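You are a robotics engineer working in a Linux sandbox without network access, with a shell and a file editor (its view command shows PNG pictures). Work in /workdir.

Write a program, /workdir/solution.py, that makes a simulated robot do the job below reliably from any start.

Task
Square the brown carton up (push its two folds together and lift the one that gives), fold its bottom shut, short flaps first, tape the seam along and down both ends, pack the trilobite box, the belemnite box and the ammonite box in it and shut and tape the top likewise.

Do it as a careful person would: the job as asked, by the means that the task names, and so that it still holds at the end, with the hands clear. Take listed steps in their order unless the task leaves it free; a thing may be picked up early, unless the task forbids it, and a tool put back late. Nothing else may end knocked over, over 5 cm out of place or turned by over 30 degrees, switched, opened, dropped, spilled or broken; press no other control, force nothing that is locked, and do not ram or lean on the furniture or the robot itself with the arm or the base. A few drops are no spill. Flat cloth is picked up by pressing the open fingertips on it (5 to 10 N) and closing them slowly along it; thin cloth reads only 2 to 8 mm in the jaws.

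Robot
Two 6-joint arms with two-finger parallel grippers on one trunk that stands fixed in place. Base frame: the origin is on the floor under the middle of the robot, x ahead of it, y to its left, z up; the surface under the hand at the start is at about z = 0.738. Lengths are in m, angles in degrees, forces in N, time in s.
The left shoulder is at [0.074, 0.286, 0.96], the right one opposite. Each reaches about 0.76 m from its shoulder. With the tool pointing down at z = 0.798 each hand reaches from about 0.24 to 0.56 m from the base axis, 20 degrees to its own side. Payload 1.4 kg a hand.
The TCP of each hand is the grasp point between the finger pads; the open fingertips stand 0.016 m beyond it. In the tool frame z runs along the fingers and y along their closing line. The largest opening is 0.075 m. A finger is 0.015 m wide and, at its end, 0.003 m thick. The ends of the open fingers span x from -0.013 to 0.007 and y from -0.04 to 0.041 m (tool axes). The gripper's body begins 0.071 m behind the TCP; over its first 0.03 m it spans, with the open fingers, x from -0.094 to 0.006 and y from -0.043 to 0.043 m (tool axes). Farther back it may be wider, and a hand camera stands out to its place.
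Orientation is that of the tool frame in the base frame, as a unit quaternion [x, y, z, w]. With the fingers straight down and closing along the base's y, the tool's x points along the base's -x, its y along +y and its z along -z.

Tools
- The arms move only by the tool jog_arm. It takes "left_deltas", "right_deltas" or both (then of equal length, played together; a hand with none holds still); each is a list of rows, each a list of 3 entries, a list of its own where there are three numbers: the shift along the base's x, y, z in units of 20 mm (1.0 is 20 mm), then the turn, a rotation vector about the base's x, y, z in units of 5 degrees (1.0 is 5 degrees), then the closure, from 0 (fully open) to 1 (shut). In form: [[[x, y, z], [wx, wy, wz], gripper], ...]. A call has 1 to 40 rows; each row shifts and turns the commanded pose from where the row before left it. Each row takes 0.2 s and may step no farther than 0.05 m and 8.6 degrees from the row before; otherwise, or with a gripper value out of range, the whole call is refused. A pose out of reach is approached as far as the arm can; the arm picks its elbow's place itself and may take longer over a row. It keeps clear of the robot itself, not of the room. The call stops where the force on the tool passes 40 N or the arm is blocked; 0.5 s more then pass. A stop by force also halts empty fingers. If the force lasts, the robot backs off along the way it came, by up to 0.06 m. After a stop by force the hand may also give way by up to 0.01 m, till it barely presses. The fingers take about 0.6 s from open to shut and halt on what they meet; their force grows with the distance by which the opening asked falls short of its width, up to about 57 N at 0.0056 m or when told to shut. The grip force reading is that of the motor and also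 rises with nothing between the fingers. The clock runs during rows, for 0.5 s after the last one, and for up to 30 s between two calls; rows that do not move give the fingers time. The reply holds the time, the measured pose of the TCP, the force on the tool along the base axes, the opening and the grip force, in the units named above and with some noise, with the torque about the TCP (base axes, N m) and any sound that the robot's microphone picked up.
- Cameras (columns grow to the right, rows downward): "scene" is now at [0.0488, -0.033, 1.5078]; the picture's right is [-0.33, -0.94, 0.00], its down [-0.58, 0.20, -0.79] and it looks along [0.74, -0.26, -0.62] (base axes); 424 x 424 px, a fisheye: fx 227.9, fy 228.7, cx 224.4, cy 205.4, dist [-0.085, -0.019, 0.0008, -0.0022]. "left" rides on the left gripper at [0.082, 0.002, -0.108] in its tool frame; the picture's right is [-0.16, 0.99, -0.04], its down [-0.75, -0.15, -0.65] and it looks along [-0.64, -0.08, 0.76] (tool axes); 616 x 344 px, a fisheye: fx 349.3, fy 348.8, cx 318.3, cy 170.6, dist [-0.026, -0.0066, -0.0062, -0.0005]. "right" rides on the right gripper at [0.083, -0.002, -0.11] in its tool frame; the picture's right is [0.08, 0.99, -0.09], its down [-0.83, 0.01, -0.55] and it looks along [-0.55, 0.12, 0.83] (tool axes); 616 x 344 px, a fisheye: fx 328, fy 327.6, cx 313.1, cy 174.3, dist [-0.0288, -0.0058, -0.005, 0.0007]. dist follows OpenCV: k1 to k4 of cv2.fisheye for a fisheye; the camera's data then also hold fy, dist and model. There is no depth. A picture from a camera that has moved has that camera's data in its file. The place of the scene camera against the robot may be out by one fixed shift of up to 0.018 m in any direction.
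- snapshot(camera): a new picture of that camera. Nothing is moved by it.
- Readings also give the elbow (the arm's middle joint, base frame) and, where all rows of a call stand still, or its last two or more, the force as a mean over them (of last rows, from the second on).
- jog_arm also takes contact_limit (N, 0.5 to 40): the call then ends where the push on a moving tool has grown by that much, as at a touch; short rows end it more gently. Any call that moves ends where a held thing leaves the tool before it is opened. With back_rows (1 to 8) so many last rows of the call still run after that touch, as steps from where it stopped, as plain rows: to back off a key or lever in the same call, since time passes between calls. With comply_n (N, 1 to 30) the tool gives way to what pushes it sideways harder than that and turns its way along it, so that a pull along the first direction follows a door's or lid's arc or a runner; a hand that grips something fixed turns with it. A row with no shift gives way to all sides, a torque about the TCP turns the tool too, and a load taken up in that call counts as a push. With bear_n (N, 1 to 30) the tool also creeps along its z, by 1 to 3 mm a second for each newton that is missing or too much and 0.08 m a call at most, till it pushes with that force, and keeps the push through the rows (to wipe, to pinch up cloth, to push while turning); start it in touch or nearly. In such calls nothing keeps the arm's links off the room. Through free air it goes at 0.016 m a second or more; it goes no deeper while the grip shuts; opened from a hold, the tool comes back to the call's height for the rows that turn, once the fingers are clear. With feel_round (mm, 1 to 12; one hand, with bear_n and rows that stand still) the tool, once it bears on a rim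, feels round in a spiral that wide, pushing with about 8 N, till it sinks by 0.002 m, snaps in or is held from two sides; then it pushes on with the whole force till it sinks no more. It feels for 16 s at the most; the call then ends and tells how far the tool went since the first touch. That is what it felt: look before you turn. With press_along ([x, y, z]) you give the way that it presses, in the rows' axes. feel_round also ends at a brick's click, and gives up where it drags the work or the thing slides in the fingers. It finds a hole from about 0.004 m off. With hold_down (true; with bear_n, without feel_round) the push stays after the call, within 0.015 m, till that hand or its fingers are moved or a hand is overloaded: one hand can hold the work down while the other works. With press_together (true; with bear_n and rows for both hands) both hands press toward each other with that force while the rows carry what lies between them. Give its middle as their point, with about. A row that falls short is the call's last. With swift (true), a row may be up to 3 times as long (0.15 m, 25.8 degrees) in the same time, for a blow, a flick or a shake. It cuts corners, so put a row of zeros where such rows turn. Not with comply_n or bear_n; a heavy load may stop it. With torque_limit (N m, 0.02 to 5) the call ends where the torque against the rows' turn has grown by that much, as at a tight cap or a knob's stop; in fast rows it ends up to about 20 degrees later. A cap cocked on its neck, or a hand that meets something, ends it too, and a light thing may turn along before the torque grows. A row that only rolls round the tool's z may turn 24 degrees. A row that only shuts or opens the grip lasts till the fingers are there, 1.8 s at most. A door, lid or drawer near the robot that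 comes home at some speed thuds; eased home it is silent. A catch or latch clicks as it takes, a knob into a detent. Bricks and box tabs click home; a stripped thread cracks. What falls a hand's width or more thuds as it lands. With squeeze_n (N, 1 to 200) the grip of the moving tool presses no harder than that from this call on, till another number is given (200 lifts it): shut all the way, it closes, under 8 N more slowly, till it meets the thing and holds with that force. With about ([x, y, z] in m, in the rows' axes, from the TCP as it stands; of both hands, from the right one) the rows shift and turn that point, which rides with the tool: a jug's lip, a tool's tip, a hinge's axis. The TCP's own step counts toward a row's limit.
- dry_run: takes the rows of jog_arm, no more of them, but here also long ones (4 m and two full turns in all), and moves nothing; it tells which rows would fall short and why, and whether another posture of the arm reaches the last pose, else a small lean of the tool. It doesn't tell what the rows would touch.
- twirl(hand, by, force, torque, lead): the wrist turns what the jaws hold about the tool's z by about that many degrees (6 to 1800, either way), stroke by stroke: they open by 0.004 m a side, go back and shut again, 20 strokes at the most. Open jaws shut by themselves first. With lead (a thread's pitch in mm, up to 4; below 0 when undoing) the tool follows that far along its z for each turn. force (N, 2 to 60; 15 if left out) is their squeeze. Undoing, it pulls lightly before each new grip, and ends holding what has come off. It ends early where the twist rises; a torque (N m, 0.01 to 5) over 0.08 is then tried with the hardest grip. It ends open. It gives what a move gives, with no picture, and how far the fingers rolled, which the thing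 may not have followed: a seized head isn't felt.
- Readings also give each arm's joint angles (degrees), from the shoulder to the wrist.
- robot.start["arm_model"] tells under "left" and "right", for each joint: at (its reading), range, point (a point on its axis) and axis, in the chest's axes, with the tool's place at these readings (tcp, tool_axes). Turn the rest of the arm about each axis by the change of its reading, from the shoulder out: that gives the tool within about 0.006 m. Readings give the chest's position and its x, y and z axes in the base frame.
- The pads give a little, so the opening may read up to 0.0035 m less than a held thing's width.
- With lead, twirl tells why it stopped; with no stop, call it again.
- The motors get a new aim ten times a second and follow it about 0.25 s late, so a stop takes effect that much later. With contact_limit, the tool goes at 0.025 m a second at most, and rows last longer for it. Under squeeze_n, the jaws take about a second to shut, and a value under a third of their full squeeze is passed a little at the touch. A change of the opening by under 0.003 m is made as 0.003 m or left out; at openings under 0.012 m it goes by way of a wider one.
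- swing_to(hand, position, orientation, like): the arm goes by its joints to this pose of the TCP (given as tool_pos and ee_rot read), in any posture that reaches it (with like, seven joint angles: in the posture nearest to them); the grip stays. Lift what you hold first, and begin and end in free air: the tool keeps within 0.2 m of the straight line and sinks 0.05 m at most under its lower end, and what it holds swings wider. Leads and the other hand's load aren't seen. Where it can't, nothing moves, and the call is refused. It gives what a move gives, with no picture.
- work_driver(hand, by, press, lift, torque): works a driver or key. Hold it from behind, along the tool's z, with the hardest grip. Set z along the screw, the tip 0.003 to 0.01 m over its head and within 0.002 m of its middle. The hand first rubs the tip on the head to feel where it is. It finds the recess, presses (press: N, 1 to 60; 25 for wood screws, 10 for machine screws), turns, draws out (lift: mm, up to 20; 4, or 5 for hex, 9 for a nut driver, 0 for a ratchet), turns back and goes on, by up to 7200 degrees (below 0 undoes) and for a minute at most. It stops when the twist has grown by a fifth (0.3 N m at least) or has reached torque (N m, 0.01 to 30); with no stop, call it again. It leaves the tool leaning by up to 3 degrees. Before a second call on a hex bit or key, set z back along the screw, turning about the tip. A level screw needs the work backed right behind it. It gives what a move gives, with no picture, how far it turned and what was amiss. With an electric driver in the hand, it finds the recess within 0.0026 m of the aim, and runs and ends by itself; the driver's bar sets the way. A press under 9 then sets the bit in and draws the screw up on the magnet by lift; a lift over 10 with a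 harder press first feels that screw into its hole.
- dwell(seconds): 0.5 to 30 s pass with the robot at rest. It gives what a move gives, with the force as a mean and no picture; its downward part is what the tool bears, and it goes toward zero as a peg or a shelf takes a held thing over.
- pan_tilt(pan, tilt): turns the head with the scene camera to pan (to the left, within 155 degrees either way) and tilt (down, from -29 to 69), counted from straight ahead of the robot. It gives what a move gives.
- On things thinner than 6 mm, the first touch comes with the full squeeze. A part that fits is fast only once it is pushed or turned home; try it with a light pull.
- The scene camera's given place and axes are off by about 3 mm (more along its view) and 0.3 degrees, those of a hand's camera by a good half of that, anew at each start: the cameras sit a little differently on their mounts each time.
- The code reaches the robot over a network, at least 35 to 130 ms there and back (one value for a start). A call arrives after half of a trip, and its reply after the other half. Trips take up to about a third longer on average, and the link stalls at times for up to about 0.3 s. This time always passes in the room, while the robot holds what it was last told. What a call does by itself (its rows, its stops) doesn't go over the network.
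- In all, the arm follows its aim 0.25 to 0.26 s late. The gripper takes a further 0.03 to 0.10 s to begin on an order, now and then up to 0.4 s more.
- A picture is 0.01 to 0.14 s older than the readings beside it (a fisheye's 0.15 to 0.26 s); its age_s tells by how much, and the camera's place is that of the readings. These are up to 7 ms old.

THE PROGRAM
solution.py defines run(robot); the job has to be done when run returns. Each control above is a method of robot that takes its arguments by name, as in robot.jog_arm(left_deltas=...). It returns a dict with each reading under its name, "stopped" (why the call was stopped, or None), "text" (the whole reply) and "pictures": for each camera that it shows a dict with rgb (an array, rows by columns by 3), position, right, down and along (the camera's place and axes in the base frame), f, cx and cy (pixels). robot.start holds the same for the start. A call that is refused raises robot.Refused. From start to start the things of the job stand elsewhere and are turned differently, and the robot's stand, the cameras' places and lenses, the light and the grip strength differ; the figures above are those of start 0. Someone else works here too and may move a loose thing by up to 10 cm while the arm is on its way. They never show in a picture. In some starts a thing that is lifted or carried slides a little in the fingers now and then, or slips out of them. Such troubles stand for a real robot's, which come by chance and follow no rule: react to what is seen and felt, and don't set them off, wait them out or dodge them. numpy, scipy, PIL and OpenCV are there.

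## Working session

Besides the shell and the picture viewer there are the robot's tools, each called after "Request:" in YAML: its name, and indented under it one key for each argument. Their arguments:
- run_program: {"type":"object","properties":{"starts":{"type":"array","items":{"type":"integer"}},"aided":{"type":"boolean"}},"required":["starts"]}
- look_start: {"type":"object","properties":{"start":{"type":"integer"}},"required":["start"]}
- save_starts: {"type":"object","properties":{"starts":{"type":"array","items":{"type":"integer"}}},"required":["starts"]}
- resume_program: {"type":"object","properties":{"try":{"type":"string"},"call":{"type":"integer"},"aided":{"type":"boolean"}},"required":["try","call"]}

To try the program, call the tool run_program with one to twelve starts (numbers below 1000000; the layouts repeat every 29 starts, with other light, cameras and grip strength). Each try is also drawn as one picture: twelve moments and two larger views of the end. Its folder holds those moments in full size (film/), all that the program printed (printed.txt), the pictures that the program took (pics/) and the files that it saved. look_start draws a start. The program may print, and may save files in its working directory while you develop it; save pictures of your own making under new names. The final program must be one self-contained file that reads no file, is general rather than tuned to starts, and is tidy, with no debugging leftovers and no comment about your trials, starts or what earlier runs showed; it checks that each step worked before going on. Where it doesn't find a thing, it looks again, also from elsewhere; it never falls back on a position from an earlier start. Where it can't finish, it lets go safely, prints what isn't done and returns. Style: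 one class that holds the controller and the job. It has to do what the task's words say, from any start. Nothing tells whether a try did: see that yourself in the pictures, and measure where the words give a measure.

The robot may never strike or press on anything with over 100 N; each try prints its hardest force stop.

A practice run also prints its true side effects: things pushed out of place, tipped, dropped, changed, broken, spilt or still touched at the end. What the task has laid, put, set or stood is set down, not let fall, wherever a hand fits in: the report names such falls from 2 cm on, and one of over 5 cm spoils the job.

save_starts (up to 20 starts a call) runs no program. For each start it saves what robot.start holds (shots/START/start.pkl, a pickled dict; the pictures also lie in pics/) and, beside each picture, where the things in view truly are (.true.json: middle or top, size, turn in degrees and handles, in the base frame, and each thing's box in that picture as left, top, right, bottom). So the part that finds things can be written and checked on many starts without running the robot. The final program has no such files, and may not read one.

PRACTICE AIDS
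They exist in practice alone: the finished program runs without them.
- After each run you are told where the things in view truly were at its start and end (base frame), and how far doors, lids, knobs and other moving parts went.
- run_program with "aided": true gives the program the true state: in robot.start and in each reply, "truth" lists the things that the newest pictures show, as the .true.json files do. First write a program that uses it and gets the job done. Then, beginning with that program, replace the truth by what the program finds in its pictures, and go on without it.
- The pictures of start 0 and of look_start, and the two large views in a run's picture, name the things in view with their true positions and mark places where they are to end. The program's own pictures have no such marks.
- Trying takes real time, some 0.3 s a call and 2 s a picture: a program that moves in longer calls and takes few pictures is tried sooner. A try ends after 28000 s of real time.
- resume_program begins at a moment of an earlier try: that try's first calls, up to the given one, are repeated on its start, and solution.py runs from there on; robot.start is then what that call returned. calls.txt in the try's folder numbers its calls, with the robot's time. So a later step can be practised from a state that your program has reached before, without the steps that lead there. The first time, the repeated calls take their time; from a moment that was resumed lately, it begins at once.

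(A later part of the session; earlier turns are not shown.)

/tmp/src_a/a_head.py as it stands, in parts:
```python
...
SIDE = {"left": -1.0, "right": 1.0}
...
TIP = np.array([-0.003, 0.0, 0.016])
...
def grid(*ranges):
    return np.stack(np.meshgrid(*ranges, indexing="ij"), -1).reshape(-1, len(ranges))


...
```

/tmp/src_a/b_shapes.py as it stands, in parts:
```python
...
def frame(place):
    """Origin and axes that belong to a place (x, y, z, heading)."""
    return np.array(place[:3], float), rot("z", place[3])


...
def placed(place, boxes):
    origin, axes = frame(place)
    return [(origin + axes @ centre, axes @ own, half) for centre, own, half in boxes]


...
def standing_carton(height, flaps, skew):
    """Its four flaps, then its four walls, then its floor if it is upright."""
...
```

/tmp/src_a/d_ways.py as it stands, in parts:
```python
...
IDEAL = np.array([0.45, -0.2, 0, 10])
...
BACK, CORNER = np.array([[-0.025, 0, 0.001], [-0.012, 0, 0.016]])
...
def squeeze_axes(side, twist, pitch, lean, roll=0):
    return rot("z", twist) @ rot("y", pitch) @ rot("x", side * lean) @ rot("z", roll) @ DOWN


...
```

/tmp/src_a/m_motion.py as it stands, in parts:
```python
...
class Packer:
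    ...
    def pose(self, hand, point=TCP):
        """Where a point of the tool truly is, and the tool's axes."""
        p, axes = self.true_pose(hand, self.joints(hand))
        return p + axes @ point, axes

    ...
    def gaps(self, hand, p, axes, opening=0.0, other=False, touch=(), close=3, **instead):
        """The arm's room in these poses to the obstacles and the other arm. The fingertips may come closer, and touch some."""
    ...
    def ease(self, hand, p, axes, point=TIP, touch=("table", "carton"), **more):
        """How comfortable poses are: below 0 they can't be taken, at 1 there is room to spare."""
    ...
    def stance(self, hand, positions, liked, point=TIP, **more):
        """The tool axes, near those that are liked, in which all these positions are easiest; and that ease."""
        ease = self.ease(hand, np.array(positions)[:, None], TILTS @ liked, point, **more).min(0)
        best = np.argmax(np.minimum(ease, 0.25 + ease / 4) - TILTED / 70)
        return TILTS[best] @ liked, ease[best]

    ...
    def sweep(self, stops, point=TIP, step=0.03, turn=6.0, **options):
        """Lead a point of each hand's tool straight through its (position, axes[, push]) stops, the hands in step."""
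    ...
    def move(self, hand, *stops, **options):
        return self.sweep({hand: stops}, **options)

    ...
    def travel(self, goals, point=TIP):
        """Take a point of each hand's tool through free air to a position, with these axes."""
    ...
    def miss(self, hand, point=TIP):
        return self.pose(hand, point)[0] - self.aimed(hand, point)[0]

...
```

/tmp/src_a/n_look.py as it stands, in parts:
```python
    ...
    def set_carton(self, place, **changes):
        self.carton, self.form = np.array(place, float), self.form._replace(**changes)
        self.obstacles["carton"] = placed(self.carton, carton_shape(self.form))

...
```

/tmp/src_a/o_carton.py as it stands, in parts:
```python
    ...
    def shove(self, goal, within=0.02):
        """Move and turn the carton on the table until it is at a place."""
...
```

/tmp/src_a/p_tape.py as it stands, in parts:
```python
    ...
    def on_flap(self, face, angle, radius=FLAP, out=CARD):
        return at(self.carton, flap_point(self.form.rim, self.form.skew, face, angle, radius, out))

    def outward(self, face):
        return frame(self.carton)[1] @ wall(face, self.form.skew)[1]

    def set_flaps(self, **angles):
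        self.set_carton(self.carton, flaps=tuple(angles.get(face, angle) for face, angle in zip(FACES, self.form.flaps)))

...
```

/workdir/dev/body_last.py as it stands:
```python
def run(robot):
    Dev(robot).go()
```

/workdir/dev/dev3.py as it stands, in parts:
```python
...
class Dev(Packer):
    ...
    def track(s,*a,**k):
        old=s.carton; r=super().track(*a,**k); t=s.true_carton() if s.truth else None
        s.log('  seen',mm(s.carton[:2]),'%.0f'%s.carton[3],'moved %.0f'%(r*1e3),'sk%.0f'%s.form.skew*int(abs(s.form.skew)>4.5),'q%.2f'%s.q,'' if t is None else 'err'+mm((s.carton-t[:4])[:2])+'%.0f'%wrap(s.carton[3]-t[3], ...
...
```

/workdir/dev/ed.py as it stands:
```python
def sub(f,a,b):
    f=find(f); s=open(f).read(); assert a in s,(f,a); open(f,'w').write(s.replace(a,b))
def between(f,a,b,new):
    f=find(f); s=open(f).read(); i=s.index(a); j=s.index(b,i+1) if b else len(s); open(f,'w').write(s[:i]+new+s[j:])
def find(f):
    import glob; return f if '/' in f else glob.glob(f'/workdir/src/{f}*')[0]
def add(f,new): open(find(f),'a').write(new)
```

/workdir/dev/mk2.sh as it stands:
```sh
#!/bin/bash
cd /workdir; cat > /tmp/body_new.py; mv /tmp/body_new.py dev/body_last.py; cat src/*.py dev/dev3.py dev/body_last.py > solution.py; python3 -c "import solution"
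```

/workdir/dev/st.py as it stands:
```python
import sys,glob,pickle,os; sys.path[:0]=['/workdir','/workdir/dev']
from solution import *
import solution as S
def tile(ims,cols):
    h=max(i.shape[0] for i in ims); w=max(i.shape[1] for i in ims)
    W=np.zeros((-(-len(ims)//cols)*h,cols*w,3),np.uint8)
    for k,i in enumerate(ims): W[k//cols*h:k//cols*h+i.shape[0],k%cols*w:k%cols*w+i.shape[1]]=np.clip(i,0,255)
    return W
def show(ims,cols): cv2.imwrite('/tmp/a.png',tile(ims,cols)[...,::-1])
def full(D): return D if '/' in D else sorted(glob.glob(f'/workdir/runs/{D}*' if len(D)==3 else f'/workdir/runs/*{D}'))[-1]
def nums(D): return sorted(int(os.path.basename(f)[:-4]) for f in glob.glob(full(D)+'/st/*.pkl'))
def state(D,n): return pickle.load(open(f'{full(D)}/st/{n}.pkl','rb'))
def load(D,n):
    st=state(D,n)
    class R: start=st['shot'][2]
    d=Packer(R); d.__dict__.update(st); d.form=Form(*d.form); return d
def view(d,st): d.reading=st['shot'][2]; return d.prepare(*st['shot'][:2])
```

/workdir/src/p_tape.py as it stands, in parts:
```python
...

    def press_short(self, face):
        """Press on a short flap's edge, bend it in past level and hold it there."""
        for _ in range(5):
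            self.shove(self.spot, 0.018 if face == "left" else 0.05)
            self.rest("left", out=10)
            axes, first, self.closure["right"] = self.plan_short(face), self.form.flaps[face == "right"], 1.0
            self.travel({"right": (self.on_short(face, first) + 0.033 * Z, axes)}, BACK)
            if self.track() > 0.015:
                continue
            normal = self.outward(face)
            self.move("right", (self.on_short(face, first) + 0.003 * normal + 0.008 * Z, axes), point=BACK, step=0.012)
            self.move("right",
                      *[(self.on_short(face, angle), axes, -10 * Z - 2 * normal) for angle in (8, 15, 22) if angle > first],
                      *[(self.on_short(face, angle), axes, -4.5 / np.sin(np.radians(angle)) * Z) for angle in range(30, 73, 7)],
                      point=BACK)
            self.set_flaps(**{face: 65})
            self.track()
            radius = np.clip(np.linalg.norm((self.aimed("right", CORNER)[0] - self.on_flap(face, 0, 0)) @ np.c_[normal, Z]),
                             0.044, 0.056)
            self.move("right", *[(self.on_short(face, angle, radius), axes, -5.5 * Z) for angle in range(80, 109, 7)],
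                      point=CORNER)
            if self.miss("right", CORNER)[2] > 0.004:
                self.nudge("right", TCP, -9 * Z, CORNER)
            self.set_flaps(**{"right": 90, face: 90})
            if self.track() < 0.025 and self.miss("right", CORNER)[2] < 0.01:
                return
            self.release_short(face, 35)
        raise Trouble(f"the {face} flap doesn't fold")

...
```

```bash
cd /workdir; grep -n "def squeeze_axes" -A8 src/*.py; grep -n "^BACK\|^CORNER\|^FACES" src/*.py; sed -n 60,110p src/o_carton.py; cat > /tmp/c3.py <<'EOF'
from st import *
np.set_printoptions(suppress=True,precision=3)
for D,n in (('138_start500079',558),):
  d=load(D,n); print(d.form,d.carton)
  for spot in (d.spot,IDEAL+[0,0,d.table-IDEAL[2],0]):
    d.set_carton(spot); print(spot)
    for faces in (("near","far"),("far","near")):
      best={}
      for hand,face in zip(SIDE,faces):
        G=grid(range(-90,271,15),range(-30,31,10),range(0,61,10))
        ax=np.array([frame(d.carton)[1]@squeeze_axes(SIDE[hand],0,p,l,r) for r,p,l in G])
        e=[]
        for a in (25,-18):
            fl=[0,0,min(a,5),min(a,5)]
            e.append(d.ease(hand,d.on_flap(face,a,0.058,-0.004),ax,carton=placed(d.carton,standing_carton(d.form.rim,fl,0))))
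        e=np.min(e,0); o=np.argsort(-e)[:6]
        print(hand,face,[(G[i].tolist(),e[i].round(2).item()) for i in o])
EOF
dev/py /tmp/c3.py
```

```text
src/d_ways.py:43:def squeeze_axes(side, twist, pitch, lean, roll=0):
src/d_ways.py-44-    return rot("z", twist) @ rot("y", pitch) @ rot("x", side * lean) @ rot("z", roll) @ DOWN
src/d_ways.py-45-
src/d_ways.py-46-
src/d_ways.py-47-def least(places, cost):
src/d_ways.py-48-    return places[np.argmin(cost)]
src/d_ways.py-49-
src/d_ways.py-50-
src/d_ways.py-51-def lack(value, wanted):
src/b_shapes.py:6:FACES = {"left": Y, "right": -Y, "near": -X, "far": X}
src/b_shapes.py:7:CORNERS = np.array([[i, j, k] for i in (-1, 1) for j in (-1, 1) for k in (-1, 1)])
src/d_ways.py:30:BACK, CORNER = np.array([[-0.025, 0, 0.001], [-0.012, 0, 0.016]])
        best = -np.inf, -1, None, None
        for quarter in range(4):
            first, half = wrap(self.carton[3] + 90 * quarter), size[1 - quarter % 2]
            own = places + [0, 0, height, first - self.carton[3]]
            own = own[np.cumprod(np.abs(own[:, 3] - 5) < 68) > 0]
            if len(own) < 2 or quarter % 2 and (self.form.posture == "lying" or shears(self.form)):
                continue
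            axes, eases = {}, {}
            for hand, side in SIDE.items():
                twist = own[:, 3:] + SQUEEZES[:, 0] - SQUEEZES[:, 4] * (own[:, 3:] - first)
                axes[hand], eases[hand] = squeeze_axes(side, twist, *SQUEEZES[:, 1:4].T), np.ones(twist.shape)
                if self.form.posture == "flat":
                    eases[hand][axes[hand][..., 2, 2] > -0.77] = -1
                for i, place in enumerate(own):
                    alive = eases[hand][i] > -0.1
                    eases[hand][i:, alive] = np.minimum(eases[hand][i, alive], self.ease(
                        hand, self.contact(hand, place, half, 0.003)[0], axes[hand][i, alive], carton=placed(places[i], shape)))
            both = np.min([ease.max(1) for ease in eases.values()], 0)
            scores = gains[:len(own)] + 0.5 * both - 6 * lack(both, 0.2)
            last = scores[1:].argmax() + 1
            if scores[last] > best[0]:
                picks = {hand: np.argmax(np.minimum(eases[hand][last], 0.6) - np.abs(SQUEEZES[:, 1]) / 400
                                         + (axes[hand][0] * self.aim[hand][1]).sum((1, 2)) / 20) for hand in SIDE}
                best = scores[last], both[last], half, [(own[i], {hand: axes[hand][i, picks[hand]] for hand in SIDE})
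                                                        for i in range(last + 1)]
        return best[1:]

    def is_crowded(self, half, place, axes):
        """Whether the arms come too near each other in a squeeze."""
        left, right = ((self.contact(hand, place, half)[0] - axes[hand] @ TIP, axes[hand]) for hand in SIDE)
        return self.gaps("right", *right, other=left)["arm"] < 0.055

    def draw_in(self):
        """With one fingertip, bring the carton nearer to where both hands reach it."""
        (*size, height, force), flat, options = self.grasp(), self.form.posture == "flat", []
        for quarter, way in enumerate(rot("z", self.carton[3] + 90 * np.arange(4)) @ X):
            p = at(self.carton, height * Z) - (not flat) * (size[quarter % 2] + 0.02) * way
            gain = way @ unit([0.3, -0.1, self.table] - self.carton[:3])
            for hand in SIDE if gain > 0.3 and size[quarter % 2] else ():
                axes, ease = self.stance(hand, [p], rot("z", heading(p - shoulder(hand))) @ rot("y", -10) @ DOWN)
                if ease > -0.1:
                    options.append((gain + ease, hand, p, axes, way))
        if not options:
            raise Trouble("the carton is out of reach")
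        _, hand, p, axes, way = max(options, key=lambda option: option[0])
        self.closure[hand] = 1.0
        self.rest(MATE[hand])
        self.travel({hand: (p + 0.03 * Z, axes)})
        self.move(hand, *[(p + by * way, axes, -force * flat * Z) for by in (0, 0.055)],
                  (p + 0.045 * way + 0.04 * Z, axes), step=0.01)
        self.set_carton(self.carton + np.r_[0.04 * way, 0])
Form(posture='standing', rim=0.0945, flaps=(0, 0, 0, 0), skew=np.float64(0.0)) [ 0.482 -0.235  0.73  14.   ]
[ 0.48 -0.21  0.73 10.  ]
left near [([210, 10, 40], 1.0), ([240, 0, 40], 0.96), ([-75, 10, 50], 0.95), ([-60, 0, 50], 0.92), ([-30, -10, 40], 0.89), ([-60, 10, 50], 0.86)]
right far [([-90, -30, 0], 1.0), ([270, -20, 0], 1.0), ([75, -20, 30], 1.0), ([75, -20, 40], 1.0), ([75, -20, 20], 1.0), ([75, -20, 10], 1.0)]
left far [([-75, -30, 50], 1.0), ([-90, -30, 50], 1.0), ([270, -30, 50], 1.0), ([255, -30, 50], 0.83), ([240, -20, 50], 0.76), ([-60, -30, 50], 0.76)]
right near [([270, 0, 10], 1.0), ([270, 0, 0], 1.0), ([-75, 0, 0], 1.0), ([-75, 0, 10], 1.0), ([-75, -10, 10], 1.0), ([-60, 0, 0], 1.0)]
[ 0.45 -0.2   0.73 10.  ]
left near [([270, 20, 50], 1.0), ([270, 0, 40], 1.0), ([-60, 10, 50], 1.0), ([-45, 0, 40], 1.0), ([-75, 0, 40], 1.0), ([0, -10, 30], 1.0)]
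right far [([-90, -30, 0], 1.0), ([-90, -10, 10], 1.0), ([270, -20, 10], 1.0), ([270, -20, 0], 1.0), ([270, -10, 0], 1.0), ([-60, -20, 10], 1.0)]
left far [([-75, -30, 40], 1.0), ([-75, -30, 50], 1.0), ([240, -20, 40], 1.0), ([270, -20, 50], 1.0), ([240, -10, 50], 1.0), ([-60, -30, 50], 1.0)]
right near [([270, 0, 0], 1.0), ([270, 0, 10], 1.0), ([270, -10, 0], 1.0), ([105, 0, 10], 1.0), ([105, 0, 0], 1.0), ([105, -10, 10], 1.0)]
```

```bash
cd /workdir; cat > /tmp/e4.py <<'EOF'
from ed import *
sub('p','''    def press_short(self, face):''','''    def splay(self):
        """Bend the long flaps a little apart from inside, so that the short ones pass between them."""
        self.shove(self.spot, 0.018)
        stops, self.closure = {}, {hand: 1.0 for hand in SIDE}
        for hand, face, pitch, lean in (("left", "near", 10, 45), ("right", "far", -15, 15)):
            inner, outer = (self.on_flap(face, angle, 0.058, -0.004) for angle in (25, -18))
            axes = self.stance(hand, [inner, outer], squeeze_axes(SIDE[hand], self.carton[3], pitch, lean, -90),
                               carton=self.obstacles["carton"][:2])[0]
            stops[hand] = [(inner, axes), (outer, axes, 4.6 * self.outward(face)), (inner, axes), (inner + 0.05 * Z, axes)]
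        self.travel({hand: own[-1] for hand, own in stops.items()})
        self.sweep(stops, step=0.01)

    def press_short(self, face):''')
sub('p','''            self.set_flaps(**{face: 65})
''','''            if self.miss("right", BACK)[2] > 0.028:
                self.move("right", (self.pose("right", BACK)[0] + 0.04 * Z, axes), point=BACK)
                self.track()
                self.splay()
                continue
            self.set_flaps(**{face: 65})
''')
EOF
dev/py /tmp/e4.py; echo "def run(robot): Dev(robot,'138_start500079',558).go(12,16)" | dev/mk2.sh; cat dev/dev3.py | sed -n 1,200p | grep -n "def go" -A25
```

```text
23:    def go(s,first=0,last=99):
24-        def logged(i,name,f):
25-            s.log('==',i,name,'call',s.n); s.began=s.n; s.step=i
26-            try: f()
27-            except (Trouble,s.robot.Refused) as e: s.log('TROUBLE',e); raise
28-            s.peek()
29-            if i==S[-1][0]: s.log('== DONE')
30-        S=list(enumerate(Packer.steps(s)))[first:last+1]; s.steps=lambda:[(name,partial(logged,i,name,f)) for i,(name,f) in S]
31-        try: s.work()
32-        except Exception as e:
33-            import traceback; s.log('TROUBLE crash',traceback.format_exc()[-500:].replace('\n',' '))
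34-    def force(s,h,point=None):
35-        q=s.joints(h); point=s.aim[h][3] if point is None else point; t0=s.torques(h,q,TCP,point)[1]
36-        J=np.transpose([s.torques(h,q,e,point)[1]-t0 for e in np.eye(3)])*COMPLIANCE[:,None]
37-        return np.linalg.lstsq(J,q-s.goal[h]-COMPLIANCE*t0,rcond=None)[0]
38-    def where(s):
39-        f=sys._getframe(2); o=[]
40-        while f:
41-            if f.f_code.co_name not in('sweep','move','nudge','<lambda>','<listcomp>','call','play','look','run','<module>','wrapped') and 'self' in f.f_locals and f.f_locals['self'] is s: o.append(f.f_code.co_name)
42-            f=f.f_back
43-        return '<'.join(o[:2])
44-    def call(s,name,**a):
45-        r=super().call(name,**a); s.n+=1
46-        for t in r.get('truth') or []: s.truth[t['name']]=dict(t,n=s.n)
47-        if name=='snapshot':
48-            st={k:v for k,v in s.__dict__.items() if k not in s.SKIP}; st['form']=tuple(s.form)
```

Request:
resume_program:
  try: "138_start500079"
  call: 558
  aided: true

```text
start 500079: the program ran to its end; ended at 1110 s after 153 calls; force stops 1, the hardest at 45 N; side effects: none; picture: runs/139_start500079/film.png
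truly, at the start (base frame, m): brown carton middle [0.498, -0.193, 0.733], turned -107.0 degrees; trilobite box middle [0.527, 0.188, 0.756], turned -55.0 degrees; brown carton inside top [0.461, -0.181, 0.805], turned -107.0 degrees; belemnite box middle [0.475, 0.028, 0.756], turned 168.0 degrees; ammonite box middle [0.489, 0.098, 0.756], turned 160.0 degrees; brown carton back bottom flap middle [0.38, -0.303, 0.742], turned to 0.0 degrees (shut 90.0, open 0.0); brown carton front bottom flap middle [0.421, -0.169, 0.733], turned to 0.0 degrees (shut 90.0, open 0.0); brown carton left bottom flap middle [0.433, -0.141, 0.739], turned to 0.0 degrees (shut 90.0, open 0.0); brown carton right bottom flap middle [0.375, -0.333, 0.736], turned to -0.0 degrees (shut 90.0, open 0.0); brown carton back wall middle [0.458, -0.327, 0.742], turned to 178.0 degrees (shut 90.0, open 0.0); brown carton left wall middle [0.507, -0.164, 0.739], turned to 2.0 degrees (shut 90.0, open 0.0); brown carton back top flap middle [0.536, -0.35, 0.742], turned to 0.0 degrees (shut 90.0, open 0.0); brown carton front top flap middle [0.576, -0.216, 0.733], turned to 0.0 degrees (shut 90.0, open 0.0); brown carton left top flap middle [0.581, -0.186, 0.739], turned to 0.0 degrees (shut 90.0, open 0.0); loan board middle [0.501, 0.108, 0.737], turned -18.0 degrees
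truly, at the end (base frame, m): brown carton middle [0.406, -0.233, 0.779], turned 101.0 degrees; trilobite box middle [0.485, -0.28, 0.755], turned 14.0 degrees; brown carton inside top [0.477, -0.219, 0.739], turned 101.0 degrees; belemnite box middle [0.459, -0.157, 0.755], turned -166.0 degrees; ammonite box middle [0.47, -0.221, 0.752], turned 12.0 degrees; brown carton front top flap middle [0.41, -0.232, 0.86], turned to 5.1 degrees (shut 90.0, open 0.0); brown carton left top flap middle [0.496, -0.316, 0.856], turned to 1.3 degrees (shut 90.0, open 0.0); brown carton left wall middle [0.496, -0.317, 0.779], turned to 88.2 degrees (shut 90.0, open 0.0); red tape gun middle [0.451, -0.642, 0.76], turned 23.0 degrees; brown carton left bottom flap middle [0.488, -0.282, 0.737], turned to 89.7 degrees (shut 90.0, open 0.0); brown carton front bottom flap middle [0.441, -0.226, 0.733], turned to 90.0 degrees (shut 90.0, open 0.0); brown carton back top flap middle [0.546, -0.201, 0.86], turned to 0.7 degrees (shut 90.0, open 0.0); brown carton right top flap middle [0.457, -0.118, 0.856], turned to 1.1 degrees (shut 90.0, open 0.0); brown carton back wall middle [0.547, -0.201, 0.779], turned to 91.8 degrees (shut 90.0, open 0.0); brown carton back bottom flap middle [0.511, -0.208, 0.733], turned to 90.0 degrees (shut 90.0, open 0.0); brown carton right wall middle [0.457, -0.117, 0.779], turned to 88.2 degrees (shut 90.0, open 0.0)
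truly, parts that move: brown carton back bottom flap turns from 90 (shut) to 0 (open) degrees: 0 at the start, -9 to 90.4 on the way, 90 at the end; brown carton front bottom flap turns from 90 (shut) to 0 (open) degrees: 0 at the start, -1.6 to 90.4 on the way, 90 at the end; brown carton left bottom flap turns from 90 (shut) to 0 (open) degrees: 0 at the start, 0 to 112.9 on the way, 89.7 at the end; brown carton right bottom flap turns from 90 (shut) to 0 (open) degrees: -0 at the start, -0 to 116.8 on the way, 89.7 at the end; brown carton back wall turns from 90 (shut) to 0 (open) degrees: 178 at the start, 45 to 178 on the way, 91.8 at the end; brown carton left wall turns from 90 (shut) to 0 (open) degrees: 2 at the start, 2 to 135 on the way, 88.2 at the end; brown carton back top flap turns from 90 (shut) to 0 (open) degrees: 0 at the start, -11.4 to 5.8 on the way, 0.7 at the end; brown carton front top flap turns from 90 (shut) to 0 (open) degrees: 0 at the start, -3.7 to 18.9 on the way, 5.1 at the end
Stopped: the arm's way is blocked. Not done: folding the top, taping the top from one end, taping the top from the other end, putting the tape gun back.
```

```bash
cd /workdir; W=220 dev/lr 139_start500079 556 590 | head -60
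```

```text
559 t895 travel<rest l [322,347,988] e[-3,0,-2] w66 
! plan_short z[0.24,-0.52,-0.82]x[0.07,-0.83,0.55] 
560 t898 travel<press_short r [490,-266,931] e[-1,4,-4] 
561 t900 travel<press_short r [509,-362,921] e[-3,0,-3] 
 seen [483,-235] 14 moved 1 q0.94 err[7,0]0
563 t901 press_short r [507,-338,898] e[-2,1,-1] 
564 t904 press_short r [498,-297,883] e[7,-29,37] F[0,5,-13] C=[472,-207,779,-165,90] tri=[485,-268,755,17,0] bel=[451,-148,755,-162,0] amm=[466,-211,752,16,0]
565 t906 press_short r [497,-301,927] e[-1,-4,4] C=[472,-206,779,-166,90] tri=[484,-267,755,17,0] amm=[465,-210,752,16,0]
 seen [479,-206] 15 moved 29 q0.94 err[7,0]1
567 t910 travel<splay l [322,347,988] e[-3,0,-2] 
 SWING 569 left None
569 t916 travel<splay l [477,-205,939] e[38,12,13] | r [498,-212,922] e[-21,-16,-3] right hand out of reach,:row 27 (row 27: the arm would meet the other arm; short by 0
 SWING 570 left None
571 t918 travel<splay l [473,-194,941] e[-4,11,-38] NEAR {'l:arm': -29}
572 t919 travel<splay r [516,-202,968] e[9,-1,-3] NEAR {'r:arm': -14}
 SWING 574 left None
 SWING 575 right None
575 t922 travel<splay l [471,-205,948] e[32,12,23] | r [512,-203,945] e[-7,-7,20] left hand out of reach, :row 2 (row 2: the arm would meet the other arm; short by 0.0
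 SWING 576 left None
577 t923 travel<splay l [468,-197,958] e[-3,8,-30] NEAR {'l:arm': -21}
578 t924 travel<splay r [514,-206,979] e[3,-8,-11] NEAR {'r:arm': -14}
579 t926 travel<splay l [455,-194,913] e[17,23,-13] | r [501,-205,919] e[-19,-9,-7] 
 SWING 580 left None
581 t927 travel<splay l [462,-176,919] e[7,18,-34] NEAR {'l:arm': -18}
582 t928 travel<splay r [523,-200,951] e[13,-8,-10] NEAR {'r:arm': -12}
TROUBLE the arm's way is blocked
583 t929 withdraw<work l [457,-187,928] e[2,7,-25] NEAR {'l:arm': -12}
584 t930 jaws<withdraw l [458,-188,935] e[3,6,-18] w30 NEAR {'l:arm': -12}
585 t931 withdraw<work l [446,-163,949] e[-1,3,-51] w30 NEAR {'l:arm': -21}
586 t936 travel<rest l [277,456,992] e[-4,1,2] w30 NEAR {'l:arm': -24}
587 t937 withdraw<work r [520,-199,953] e[10,-7,-8] 
588 t938 jaws<withdraw r [520,-199,952] e[10,-7,-9] w30 
589 t939 withdraw<work r [515,-221,1007] e[10,-15,-11] w30 
590 t942 travel<rest r [290,-462,977] e[9,-7,-13] w30 
 seen [479,-206] 15 moved 0 q0.94 err[7,0]1
== 12 folding the top call 591
```

```bash
cd /workdir; cat > /tmp/c3.py <<'EOF'
from st import *
np.set_printoptions(suppress=True,precision=3)
d=load('138_start500079',558)
spots=[]
for D in sorted(glob.glob('/workdir/runs/13[38]_start*')):
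    s=state(D,nums(D)[-1])['spot']; spots.append(tuple(s[:2].round(2)))
spots=sorted(set(spots)); print([tuple(map(float,s)) for s in spots])
A=np.array(spots); pick=[A[A[:,0].argmin()],A[A[:,0].argmax()],A[A[:,1].argmin()],A[A[:,1].argmax()],np.array([.45,-.2])]
G=grid(range(-90,270,15),range(-30,31,10),range(0,61,10))
for faces in (("near","far"),("far","near")):
    E={};AX={}
    for hand,face in zip(SIDE,faces):
        ax=AX[hand]=np.array([squeeze_axes(SIDE[hand],10,p,l,r) for r,p,l in G]); e=[]
        for s in pick:
            d.set_carton(np.r_[s,d.table,10])
            for a,up in ((20,0),(-18,0),(20,.03)):
                fl=[0,0,min(a,5),min(a,5)]
                e.append(d.ease(hand,d.on_flap(face,a,0.058,-0.004)+up*Z,ax,carton=placed(d.carton,standing_carton(d.form.rim,fl,0)),board=[],gun=[]))
        E[hand]=np.min(e,0)
    d.set_carton(np.r_[.45,-.2,d.table,10]); out=[]
    L=np.nonzero(E['left']>.25)[0]; R=np.nonzero(E['right']>.25)[0]
    for i in L:
        pl=d.on_flap(faces[0],20,0.058,-0.004)-AX['left'][i]@TIP
        g=d.gaps('right',d.on_flap(faces[1],20,0.058,-0.004)-AX['right'][R]@TIP,AX['right'][R],other=(pl,AX['left'][i]))['arm']
        for j,gg in zip(R,g): out.append((min(gg/0.08,E['left'][i],E['right'][j]),gg,G[i].tolist(),E['left'][i],G[j].tolist(),E['right'][j]))
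    out.sort(key=lambda o:-o[0]); print(faces,len(L),len(R))
    for o in out[:60:5]: print('  %.2f gap %.3f L%s %.2f R%s %.2f'%o)
EOF
dev/py /tmp/c3.py
```

```text
[(0.39, -0.24), (0.41, -0.26), (0.41, -0.22), (0.42, -0.28), (0.42, -0.22), (0.45, -0.25), (0.45, -0.21), (0.45, -0.2), (0.46, -0.2), (0.48, -0.21), (0.49, -0.22)]
('near', 'far') 28 125
  0.39 gap 0.032 L[-60, 0, 50] 0.68 R[-15, -30, 40] 0.69
  0.38 gap 0.030 L[-45, -10, 50] 0.38 R[0, -30, 30] 0.96
  0.35 gap 0.032 L[195, 20, 50] 0.35 R[-15, -30, 40] 0.69
  0.34 gap 0.027 L[-45, -10, 50] 0.38 R[15, -30, 30] 0.52
  0.34 gap 0.028 L[-60, 10, 60] 0.34 R[-15, -30, 30] 1.00
  0.33 gap 0.027 L[-60, 10, 60] 0.34 R[-30, -30, 30] 0.74
  0.32 gap 0.026 L[210, 20, 50] 0.41 R[45, -20, 40] 0.73
  0.31 gap 0.025 L[-75, 0, 50] 0.50 R[0, -30, 40] 0.37
  0.30 gap 0.024 L[-15, 0, 50] 0.40 R[-15, -30, 40] 0.69
  0.30 gap 0.024 L[-90, 20, 60] 0.34 R[0, -30, 40] 0.37
  0.29 gap 0.023 L[15, -10, 40] 0.44 R[0, -30, 40] 0.37
  0.29 gap 0.023 L[-45, -10, 50] 0.38 R[45, -20, 40] 0.73
('far', 'near') 12 196
  0.36 gap 0.029 L[255, -20, 60] 0.44 R[-45, -10, 30] 0.60
  0.34 gap 0.028 L[195, -10, 50] 0.42 R[-30, -10, 40] 0.34
  0.34 gap 0.032 L[240, -10, 60] 0.34 R[-90, 0, 20] 0.38
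  0.34 gap 0.038 L[240, -10, 60] 0.34 R[-60, -20, 30] 0.35
  0.34 gap 0.037 L[240, -10, 60] 0.34 R[-45, -10, 30] 0.60
  0.34 gap 0.032 L[240, -10, 60] 0.34 R[-15, -20, 30] 0.38
  0.33 gap 0.027 L[-90, -20, 60] 0.34 R[-15, -10, 40] 0.44
  0.33 gap 0.034 L[-60, -30, 60] 0.33 R[-60, -30, 10] 0.58
  0.33 gap 0.027 L[-60, -30, 60] 0.33 R[-45, -10, 30] 0.60
  0.33 gap 0.031 L[-60, -30, 60] 0.33 R[105, -30, 0] 0.60
  0.33 gap 0.038 L[240, -10, 60] 0.34 R[-45, -20, 30] 0.33
  0.33 gap 0.026 L[255, -20, 60] 0.44 R[-15, -20, 30] 0.38
```

```bash
cd /workdir; sed -i 's/d.on_flap(face,a,0.058,-0.004)+up\*Z/d.on_flap(face,a,0.058,-0.004)+up*Z+0.028*d.outward(hand)/; s/pl=d.on_flap(faces\[0\],20,0.058,-0.004)/pl=d.on_flap(faces[0],20,0.058,-0.004)+0.028*d.outward("left")/; s/d.on_flap(faces\[1\],20,0.058,-0.004)-/d.on_flap(faces[1],20,0.058,-0.004)+0.028*d.outward("right")-/; s/gg\/0.08/gg\/0.11/' /tmp/c3.py; dev/py /tmp/c3.py
```

```text
[(0.39, -0.24), (0.41, -0.26), (0.41, -0.22), (0.42, -0.28), (0.42, -0.22), (0.45, -0.25), (0.45, -0.21), (0.45, -0.2), (0.46, -0.2), (0.48, -0.21), (0.49, -0.22)]
('near', 'far') 57 122
  0.68 gap 0.075 L[-45, 0, 50] 0.75 R[-15, -30, 40] 0.69
  0.66 gap 0.073 L[-75, 10, 50] 0.95 R[0, -30, 40] 0.70
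  0.64 gap 0.070 L[-90, 10, 50] 0.79 R[0, -30, 40] 0.70
  0.63 gap 0.069 L[-60, 0, 50] 0.68 R[-15, -30, 30] 1.00
  0.62 gap 0.068 L[180, 20, 40] 0.62 R[0, -30, 40] 0.70
  0.61 gap 0.067 L[180, 20, 40] 0.62 R[15, -30, 40] 0.70
  0.60 gap 0.066 L[210, 20, 50] 0.71 R[15, -30, 40] 0.70
  0.60 gap 0.066 L[225, 20, 50] 0.70 R[15, -30, 40] 0.70
  0.59 gap 0.069 L[-75, 10, 50] 0.95 R[30, -30, 50] 0.59
  0.59 gap 0.072 L[180, 20, 40] 0.62 R[30, -30, 50] 0.59
  0.59 gap 0.068 L[225, 30, 50] 0.95 R[30, -30, 50] 0.59
  0.59 gap 0.068 L[0, -10, 40] 0.59 R[0, -30, 40] 0.70
('far', 'near') 29 182
  0.64 gap 0.071 L[-30, -30, 50] 0.87 R[-60, -20, 20] 0.73
  0.64 gap 0.073 L[-15, -30, 50] 0.64 R[-60, -20, 20] 0.73
  0.63 gap 0.070 L[-15, -30, 50] 0.64 R[-45, -10, 20] 1.00
  0.63 gap 0.069 L[-30, -30, 50] 0.87 R[-60, -30, 0] 0.70
  0.62 gap 0.068 L[-15, -30, 50] 0.64 R[-30, -30, 0] 0.77
  0.62 gap 0.068 L[-30, -30, 50] 0.87 R[-30, -20, 20] 0.73
  0.61 gap 0.067 L[-15, -30, 50] 0.64 R[-60, -10, 10] 1.00
  0.60 gap 0.068 L[-30, -30, 50] 0.87 R[-75, -10, 20] 0.60
  0.60 gap 0.070 L[-15, -30, 50] 0.64 R[-30, -30, 10] 0.60
  0.59 gap 0.065 L[-15, -30, 50] 0.64 R[-15, -30, 10] 0.66
  0.58 gap 0.064 L[-15, -30, 50] 0.64 R[255, -20, 0] 0.70
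  0.58 gap 0.074 L[-15, -30, 50] 0.64 R[-60, -30, 10] 0.58
```

```bash
cd /workdir; cat > /tmp/e5.py <<'EOF'
from ed import *
between('p','        for hand, face, pitch, lean in (("left", "near"','        self.travel({hand: own[-1] for hand','''        for hand, face, stance in (("left", "near", (10, 50, -75)), ("right", "far", (-30, 40, 0))):
            inner, outer = (self.on_flap(face, angle, 0.058, -0.004) + 0.028 * self.outward(hand) for angle in (22, -15))
            axes = squeeze_axes(SIDE[hand], self.carton[3], *stance)
            stops[hand] = [(inner, axes), (outer, axes, 4.6 * self.outward(face)), (inner, axes), (inner + 0.04 * Z, axes)]
''')
EOF
dev/py /tmp/e5.py; echo "def run(robot): Dev(robot,'138_start500079',558).go(12,16)" | dev/mk2.sh; grep -n "def splay" -A12 src/p_tape.py
```

```text
24:    def splay(self):
25-        """Bend the long flaps a little apart from inside, so that the short ones pass between them."""
26-        self.shove(self.spot, 0.018)
27-        stops, self.closure = {}, {hand: 1.0 for hand in SIDE}
28-        for hand, face, stance in (("left", "near", (10, 50, -75)), ("right", "far", (-30, 40, 0))):
29-            inner, outer = (self.on_flap(face, angle, 0.058, -0.004) + 0.028 * self.outward(hand) for angle in (22, -15))
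30-            axes = squeeze_axes(SIDE[hand], self.carton[3], *stance)
31-            stops[hand] = [(inner, axes), (outer, axes, 4.6 * self.outward(face)), (inner, axes), (inner + 0.04 * Z, axes)]
32-        self.travel({hand: own[-1] for hand, own in stops.items()})
33-        self.sweep(stops, step=0.01)
34-
35-    def press_short(self, face):
36-        """Press on a short flap's edge, bend it in past level and hold it there."""
```

Request:
resume_program:
  try: "138_start500079"
  call: 558
  aided: true

```text
start 500079: the program ran to its end; ended at 1441 s after 276 calls; force stops 0; side effects: none; picture: runs/140_start500079/film.png
truly, at the start (base frame, m): brown carton middle [0.498, -0.193, 0.733], turned -107.0 degrees; trilobite box middle [0.527, 0.188, 0.756], turned -55.0 degrees; brown carton inside top [0.461, -0.181, 0.805], turned -107.0 degrees; belemnite box middle [0.475, 0.028, 0.756], turned 168.0 degrees; ammonite box middle [0.489, 0.098, 0.756], turned 160.0 degrees; brown carton back bottom flap middle [0.38, -0.303, 0.742], turned to 0.0 degrees (shut 90.0, open 0.0); brown carton front bottom flap middle [0.421, -0.169, 0.733], turned to 0.0 degrees (shut 90.0, open 0.0); brown carton left bottom flap middle [0.433, -0.141, 0.739], turned to 0.0 degrees (shut 90.0, open 0.0); brown carton right bottom flap middle [0.375, -0.333, 0.736], turned to -0.0 degrees (shut 90.0, open 0.0); brown carton back wall middle [0.458, -0.327, 0.742], turned to 178.0 degrees (shut 90.0, open 0.0); brown carton left wall middle [0.507, -0.164, 0.739], turned to 2.0 degrees (shut 90.0, open 0.0); brown carton back top flap middle [0.536, -0.35, 0.742], turned to 0.0 degrees (shut 90.0, open 0.0); brown carton front top flap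 middle [0.576, -0.216, 0.733], turned to 0.0 degrees (shut 90.0, open 0.0); brown carton left top flap middle [0.581, -0.186, 0.739], turned to 0.0 degrees (shut 90.0, open 0.0); loan board middle [0.501, 0.108, 0.737], turned -18.0 degrees
truly, at the end (base frame, m): brown carton middle [0.555, -0.195, 0.779], turned -83.0 degrees; brown carton right top flap middle [0.49, -0.272, 0.821], turned to 90.0 degrees (shut 90.0, open 0.0); brown carton back top flap middle [0.448, -0.212, 0.824], turned to 90.3 degrees (shut 90.0, open 0.0); brown carton right wall middle [0.495, -0.307, 0.779], turned to 88.2 degrees (shut 90.0, open 0.0); brown carton back wall middle [0.412, -0.216, 0.779], turned to 91.8 degrees (shut 90.0, open 0.0); red tape gun middle [0.497, -0.594, 0.76], turned -3.0 degrees; brown carton front top flap middle [0.519, -0.199, 0.824], turned to 90.3 degrees (shut 90.0, open 0.0); brown carton left top flap middle [0.477, -0.14, 0.821], turned to 90.0 degrees (shut 90.0, open 0.0)
truly, parts that move: brown carton back bottom flap turns from 90 (shut) to 0 (open) degrees: 0 at the start, 0 to 90 on the way, 90 at the end; brown carton front bottom flap turns from 90 (shut) to 0 (open) degrees: 0 at the start, 0 to 90 on the way, 90 at the end; brown carton left bottom flap turns from 90 (shut) to 0 (open) degrees: 0 at the start, 0 to 89.7 on the way, 89.7 at the end; brown carton right bottom flap turns from 90 (shut) to 0 (open) degrees: -0 at the start, -0 to 89.7 on the way, 89.7 at the end; brown carton back wall turns from 90 (shut) to 0 (open) degrees: 178 at the start, 91.8 to 178 on the way, 91.8 at the end; brown carton left wall turns from 90 (shut) to 0 (open) degrees: 2 at the start, 2 to 88.2 on the way, 88.2 at the end; brown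 carton back top flap turns from 90 (shut) to 0 (open) degrees: 0 at the start, -1.5 to 90.4 on the way, 90.3 at the end; brown carton front top flap turns from 90 (shut) to 0 (open) degrees: 0 at the start, 0 to 90.4 on the way, 90.3 at the end
```

```bash
cd /workdir; W=200 dev/lr 140_start500079 556 592 | sed -E 's/ (tri|bel|amm)=[^ ]*//g' | head -50; dev/sum 140
```

```text
559 t895 travel<rest l [322,347,988] e[-3,0,-2] w66 
! plan_short z[0.24,-0.52,-0.82]x[0.07,-0.83,0.55] 
560 t898 travel<press_short r [490,-266,931] e[-1,4,-4] 
561 t900 travel<press_short r [510,-362,921] e[-3,0,-2] 
 seen [483,-237] 14 moved 1 q0.94 err[7,-1]0
563 t901 press_short r [507,-338,897] e[-2,2,-2] 
564 t904 press_short r [499,-297,883] e[8,-27,37] F[1,5,-13] C=[472,-206,779,-166,90]
565 t906 press_short r [498,-301,926] e[-1,-4,3]
 seen [478,-206] 14 moved 31 q0.93 err[7,0]0
567 t910 travel<splay l [322,347,988] e[-3,0,-2] 
568 t914 travel<splay l [423,-192,913] e[-4,-2,-4] | r [524,-224,912] e[-4,-2,-5] 
569 t917 splay<press_short l [432,-187,906] e[4,2,-11] | r [529,-220,913] e[1,2,-4] C=[450,-186,779,-137,90]
570 t921 travel<rest l [327,346,991] e[2,-1,1] 
! plan_short z[0.25,-0.52,-0.82]x[0.07,-0.83,0.55] 
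571 t926 travel<press_short r [504,-326,921] e[-5,6,-3] 
 seen [458,-186] 44 moved 50 q0.86 err[8,1]1
573 t934 travel<flank l [364,-94,837] e[-4,-3,-1] | r [546,-280,835] e[-2,0,-3] 
 seen [458,-186] 44 moved 0 q0.87 err[8,1]1
575 t937 hug l [386,-107,797] e[-1,3,-3] F[5,-5,0] | r [528,-260,792] e[-2,0,-8] F[-7,3,1]
576 t941 hug l [460,-82,833] e[3,-1,0] | r [503,-341,834] e[1,-2,1] C=[476,-200,779,-176,90]
 seen [484,-201] 6 moved 11 q0.92 err[8,0]2
578 t944 travel<rest l [328,345,989] e[2,-2,-1] 
! plan_short z[0.16,-0.54,-0.83]x[0.09,-0.83,0.56] 
579 t952 travel<press_short r [495,-325,921] e[-3,5,-3] 
 seen [483,-201] 5 moved 1 q0.93 err[7,0]1
581 t954 press_short r [489,-305,898] e[-2,2,0] 
582 t957 press_short r [486,-265,883] e[0,-30,37] F[1,5,-14] C=[474,-176,779,-175,90]
583 t958 press_short r [487,-267,928] e[1,-1,6]
 seen [480,-175] 6 moved 26 q0.94 err[6,1]1
585 t963 travel<flank l [466,-46,834] e[-2,-1,-4] | r [489,-304,835] e[-4,1,-3] 
 seen [481,-175] 6 moved 1 q0.92 err[7,0]1
587 t966 hug l [466,-72,801] e[-5,1,1] F[1,-7,0] | r [486,-276,792] e[-5,2,-8] F[-1,5,3] C=[474,-174,779,-175,90]
588 t968 hug l [457,-81,828] e[0,0,-5] | r [504,-338,828] e[1,0,-5] C=[474,-215,779,-165,90]
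 seen [482,-215] 15 moved 9 q0.91 err[8,0]0
590 t972 travel<splay l [430,-200,915] e[-1,0,-2] | r [531,-227,920] e[-1,3,3] 
591 t976 splay<press_short l [432,-199,903] e[1,2,-13] | r [531,-231,909] e[0,0,-7] C=[454,-194,779,-136,90]
592 t980 travel<rest l [325,343,992] e[0,-3,2] 
! plan_short z[0.25,-0.51,-0.82]x[0.09,-0.83,0.55] 
140_start500079 L3 t1441 [711 749 808 DONE] err [7. 0.] shorts=11 flanks=12 longs=2 holds=2 strips=2
    565:seen mv31 q0.93 err[7,0]0; 571:seen mv50 q0.86 err[8,1]1; 583:seen mv26 q0.94 err[6,1]1; 593:seen mv52 q0.86 err[7,2]0; TROUBLE the right flap doesn't fold; 621:seen mv49 q0.89 err[8,0]-0; 629:seen mv26 q0.90 err[6,1]0; 640:seen mv51 q0.88 err[8,1]-0; 647:seen mv29 q0.89 err[6,2]-1; 657:seen mv53 q0.87 err[7,1]0
```

```bash
cd /workdir; sed -i 's/0\.028/0.0/g; s/,20,0.058/,15,0.058/g; s/((20,0),(-18,0),(20,.03))/((15,0),(-18,0),(15,.03))/; s/gg\/0.11/gg\/0.08/; s/range(-30,31,10),range(0,61,10)/range(-50,41,10),range(0,71,10)/' /tmp/c3.py; dev/py /tmp/c3.py
```

```text
[(0.39, -0.24), (0.41, -0.26), (0.41, -0.22), (0.42, -0.28), (0.42, -0.22), (0.45, -0.25), (0.45, -0.21), (0.45, -0.2), (0.46, -0.2), (0.48, -0.21), (0.49, -0.22)]
('near', 'far') 32 217
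  0.46 gap 0.037 L[-45, 0, 50] 0.74 R[-15, -30, 40] 0.82
  0.41 gap 0.036 L[-45, -10, 50] 0.41 R[-15, -30, 40] 0.82
  0.40 gap 0.036 L[195, 20, 50] 0.40 R[-30, -40, 40] 0.46
  0.40 gap 0.032 L[210, 20, 50] 0.45 R[45, -20, 40] 0.73
  0.39 gap 0.034 L[-60, 10, 60] 0.39 R[-30, -40, 40] 0.46
  0.38 gap 0.030 L[195, 20, 50] 0.40 R[45, -40, 50] 0.79
  0.38 gap 0.033 L[-45, 0, 50] 0.74 R[-15, -40, 40] 0.38
  0.37 gap 0.030 L[-75, 20, 60] 0.51 R[-30, -40, 40] 0.46
  0.37 gap 0.030 L[225, 20, 50] 0.69 R[45, -40, 60] 0.42
  0.37 gap 0.036 L[-60, 0, 50] 0.56 R[0, -30, 40] 0.37
  0.37 gap 0.032 L[210, 20, 50] 0.45 R[0, -30, 40] 0.37
  0.36 gap 0.029 L[195, 20, 50] 0.40 R[75, -20, 50] 0.44
('far', 'near') 46 245
  0.55 gap 0.044 L[-45, -40, 60] 0.55 R[-60, -40, 10] 0.64
  0.54 gap 0.043 L[-45, -40, 60] 0.55 R[-45, -30, 20] 0.67
  0.51 gap 0.042 L[-45, -40, 60] 0.55 R[-15, -50, 20] 0.51
  0.50 gap 0.042 L[-45, -40, 60] 0.55 R[75, -40, 30] 0.50
  0.49 gap 0.041 L[-60, -40, 60] 0.58 R[-45, -40, 20] 0.49
  0.48 gap 0.039 L[-45, -40, 60] 0.55 R[75, -30, 30] 0.53
  0.48 gap 0.038 L[-45, -40, 60] 0.55 R[-30, -40, 10] 0.84
  0.47 gap 0.038 L[-45, -50, 60] 0.66 R[-45, -40, 10] 0.88
  0.46 gap 0.037 L[-45, -50, 60] 0.66 R[-45, -30, 20] 0.67
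  0.46 gap 0.037 L[-45, -40, 60] 0.55 R[90, -30, 10] 0.88
  0.46 gap 0.044 L[-45, -40, 60] 0.55 R[-60, -30, 20] 0.46
  0.46 gap 0.037 L[30, -40, 40] 0.46 R[-60, -10, 10] 1.00
```

```bash
cd /workdir; cat > /tmp/e6.py <<'EOF'
from ed import *
sub('p','(10, 50, -75)), ("right", "far", (-30, 40, 0))','(0, 50, -45)), ("right", "far", (-30, 40, -15))')
sub('p',' + 0.028 * self.outward(hand) for angle in (22, -15))',' for angle in (17, -16))')
sub('p','''        self.sweep(stops, step=0.01)

    def press_short''','''        self.sweep(stops, step=0.01)
        self.track()

    def press_short''')
EOF
dev/py /tmp/e6.py; echo "def run(robot): Dev(robot,'138_start500079',558).go(12,12)" | dev/mk2.sh
```

```text
(no output)
```

Request:
resume_program:
  try: "138_start500079"
  call: 558
  aided: true

```text
start 500079: the program ran to its end; ended at 1018 s after 68 calls; force stops 0; side effects: none; picture: runs/141_start500079/film.png
truly, at the start (base frame, m): brown carton middle [0.498, -0.193, 0.733], turned -107.0 degrees; trilobite box middle [0.527, 0.188, 0.756], turned -55.0 degrees; brown carton inside top [0.461, -0.181, 0.805], turned -107.0 degrees; belemnite box middle [0.475, 0.028, 0.756], turned 168.0 degrees; ammonite box middle [0.489, 0.098, 0.756], turned 160.0 degrees; brown carton back bottom flap middle [0.38, -0.303, 0.742], turned to 0.0 degrees (shut 90.0, open 0.0); brown carton front bottom flap middle [0.421, -0.169, 0.733], turned to 0.0 degrees (shut 90.0, open 0.0); brown carton left bottom flap middle [0.433, -0.141, 0.739], turned to 0.0 degrees (shut 90.0, open 0.0); brown carton right bottom flap middle [0.375, -0.333, 0.736], turned to -0.0 degrees (shut 90.0, open 0.0); brown carton back wall middle [0.458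, -0.327, 0.742], turned to 178.0 degrees (shut 90.0, open 0.0); brown carton left wall middle [0.507, -0.164, 0.739], turned to 2.0 degrees (shut 90.0, open 0.0); brown carton back top flap middle [0.536, -0.35, 0.742], turned to 0.0 degrees (shut 90.0, open 0.0); brown carton front top flap middle [0.576, -0.216, 0.733], turned to 0.0 degrees (shut 90.0, open 0.0); brown carton left top flap middle [0.581, -0.186, 0.739], turned to 0.0 degrees (shut 90.0, open 0.0); loan board middle [0.501, 0.108, 0.737], turned -18.0 degrees
truly, at the end (base frame, m): brown carton middle [0.409, -0.22, 0.779], turned 104.0 degrees; brown carton front top flap middle [0.435, -0.214, 0.847], turned to 50.5 degrees (shut 90.0, open 0.0); brown carton left top flap middle [0.493, -0.266, 0.822], turned to 88.2 degrees (shut 90.0, open 0.0); brown carton left wall middle [0.502, -0.3, 0.779], turned to 88.2 degrees (shut 90.0, open 0.0); red tape gun middle [0.451, -0.642, 0.76], turned 23.0 degrees; brown carton back top flap middle [0.519, -0.189, 0.846], turned to 52.7 degrees (shut 90.0, open 0.0); brown carton front bottom flap middle [0.443, -0.212, 0.733], turned to 90.0 degrees (shut 90.0, open 0.0); brown carton right top flap middle [0.463, -0.137, 0.822], turned to 88.2 degrees (shut 90.0, open 0.0); brown carton back wall middle [0.547, -0.182, 0.779], turned to 91.8 degrees (shut 90.0, open 0.0)
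truly, parts that move: brown carton back bottom flap turns from 90 (shut) to 0 (open) degrees: 0 at the start, 0 to 90 on the way, 90 at the end; brown carton front bottom flap turns from 90 (shut) to 0 (open) degrees: 0 at the start, 0 to 90 on the way, 90 at the end; brown carton left bottom flap turns from 90 (shut) to 0 (open) degrees: 0 at the start, 0 to 89.7 on the way, 89.7 at the end; brown carton right bottom flap turns from 90 (shut) to 0 (open) degrees: -0 at the start, -0 to 89.7 on the way, 89.7 at the end; brown carton back wall turns from 90 (shut) to 0 (open) degrees: 178 at the start, 91.8 to 178 on the way, 91.8 at the end; brown carton left wall turns from 90 (shut) to 0 (open) degrees: 2 at the start, 2 to 88.2 on the way, 88.2 at the end; brown carton back top flap turns from 90 (shut) to 0 (open) degrees: 0 at the start, -2.3 to 90.4 on the way, 52.7 at the end; brown carton front top flap turns from 90 (shut) to 0 (open) degrees: 0 at the start, -1.5 to 90.3 on the way, 50.5 at the end
```

```bash
cd /workdir; W=200 dev/lr 141_start500079 564 592 | sed -E 's/ (tri|bel|amm)=[^ ]*//g' | head -34; dev/sum 141
```

```text
564 t904 press_short r [499,-298,883] e[8,-27,37] F[0,5,-14] C=[472,-206,779,-165,90]
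565 t906 press_short r [498,-301,927] e[-1,-4,4] C=[472,-206,779,-166,90]
 seen [478,-206] 14 moved 31 q0.93 err[6,0]0
567 t910 travel<splay l [322,347,988] e[-3,0,-2] 
568 t914 travel<splay l [427,-221,918] e[-4,-3,0] | r [522,-195,914] e[-3,-2,-5] 
569 t918 splay<press_short l [437,-216,909] e[7,2,-9] | r [526,-193,914] e[0,1,-4] C=[473,-204,779,-164,90]
 seen [478,-204] 16 moved 3 q0.91 err[5,0]0
571 t922 travel<rest l [328,347,991] e[2,0,1] 
! plan_short z[0.26,-0.51,-0.82]x[0.11,-0.83,0.55] 
572 t927 travel<press_short r [510,-325,920] e[-4,4,-4] 
 seen [480,-204] 16 moved 2 q0.91 err[7,0]-0
574 t928 press_short r [506,-306,898] e[-2,1,-1] 
575 t931 press_short r [481,-236,836] e[-7,1,-10] F[0,1,-3] ltf=74
 seen [478,-204] 17 moved 2 q0.94 err[6,0]1
577 t933 press_short r [484,-251,796] e[-8,-1,-12] F[0,1,-4] ltf=115
 seen [478,-204] 16 moved 1 q0.91 err[6,-1]0
579 t936 release_short r [500,-266,925] e[4,0,-1] C=[473,-205,779,-164,90] ltf=59
 seen [480,-205] 16 moved 2 q0.90 err[7,0]-0
581 t937 travel<rest l [326,348,990] e[0,1,0] 
! plan_short z[-0.1,0.55,-0.83]x[-0.29,0.78,0.56] 
582 t943 travel<press_short r [434,-81,919] e[-3,1,-5] 
 seen [478,-205] 15 moved 2 q0.90 err[5,0]-1
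584 t945 press_short r [441,-102,896] e[-1,2,-3] 
585 t948 press_short r [461,-173,839] e[0,1,-6] F[-1,-1,-3] ltf=67 rtf=72
 seen [479,-204] 16 moved 1 q0.93 err[6,0]-0
587 t950 press_short r [455,-158,804] e[-3,3,-3] F[0,-1,-4] ltf=97 rtf=107
 seen [479,-204] 16 moved 0 q0.93 err[6,0]-0
! plan_long 16 
589 t954 travel<crease_long l [511,-64,878] e[-3,0,-6] w41 ltf=99 rtf=109
 seen [479,-204] 16 moved 0 q0.93 err[6,0]-0
591 t955 crease_long<shut_far l [526,-110,886] e[0,-2,1] w41 
592 t957 jaws<crease_long l [525,-110,884] e[-2,-3,0] w3 C=[474,-205,779,-165,90]
141_start500079 L3 t1018 [] err [6. 0.] shorts=3 longs=2 holds=1
    565:seen mv31 q0.93 err[6,0]0
```

```bash
cd /workdir; echo "def run(robot): Dev(robot,'138_start500079',272).go(9,12)" | dev/mk2.sh
```

```text
(no output)
```

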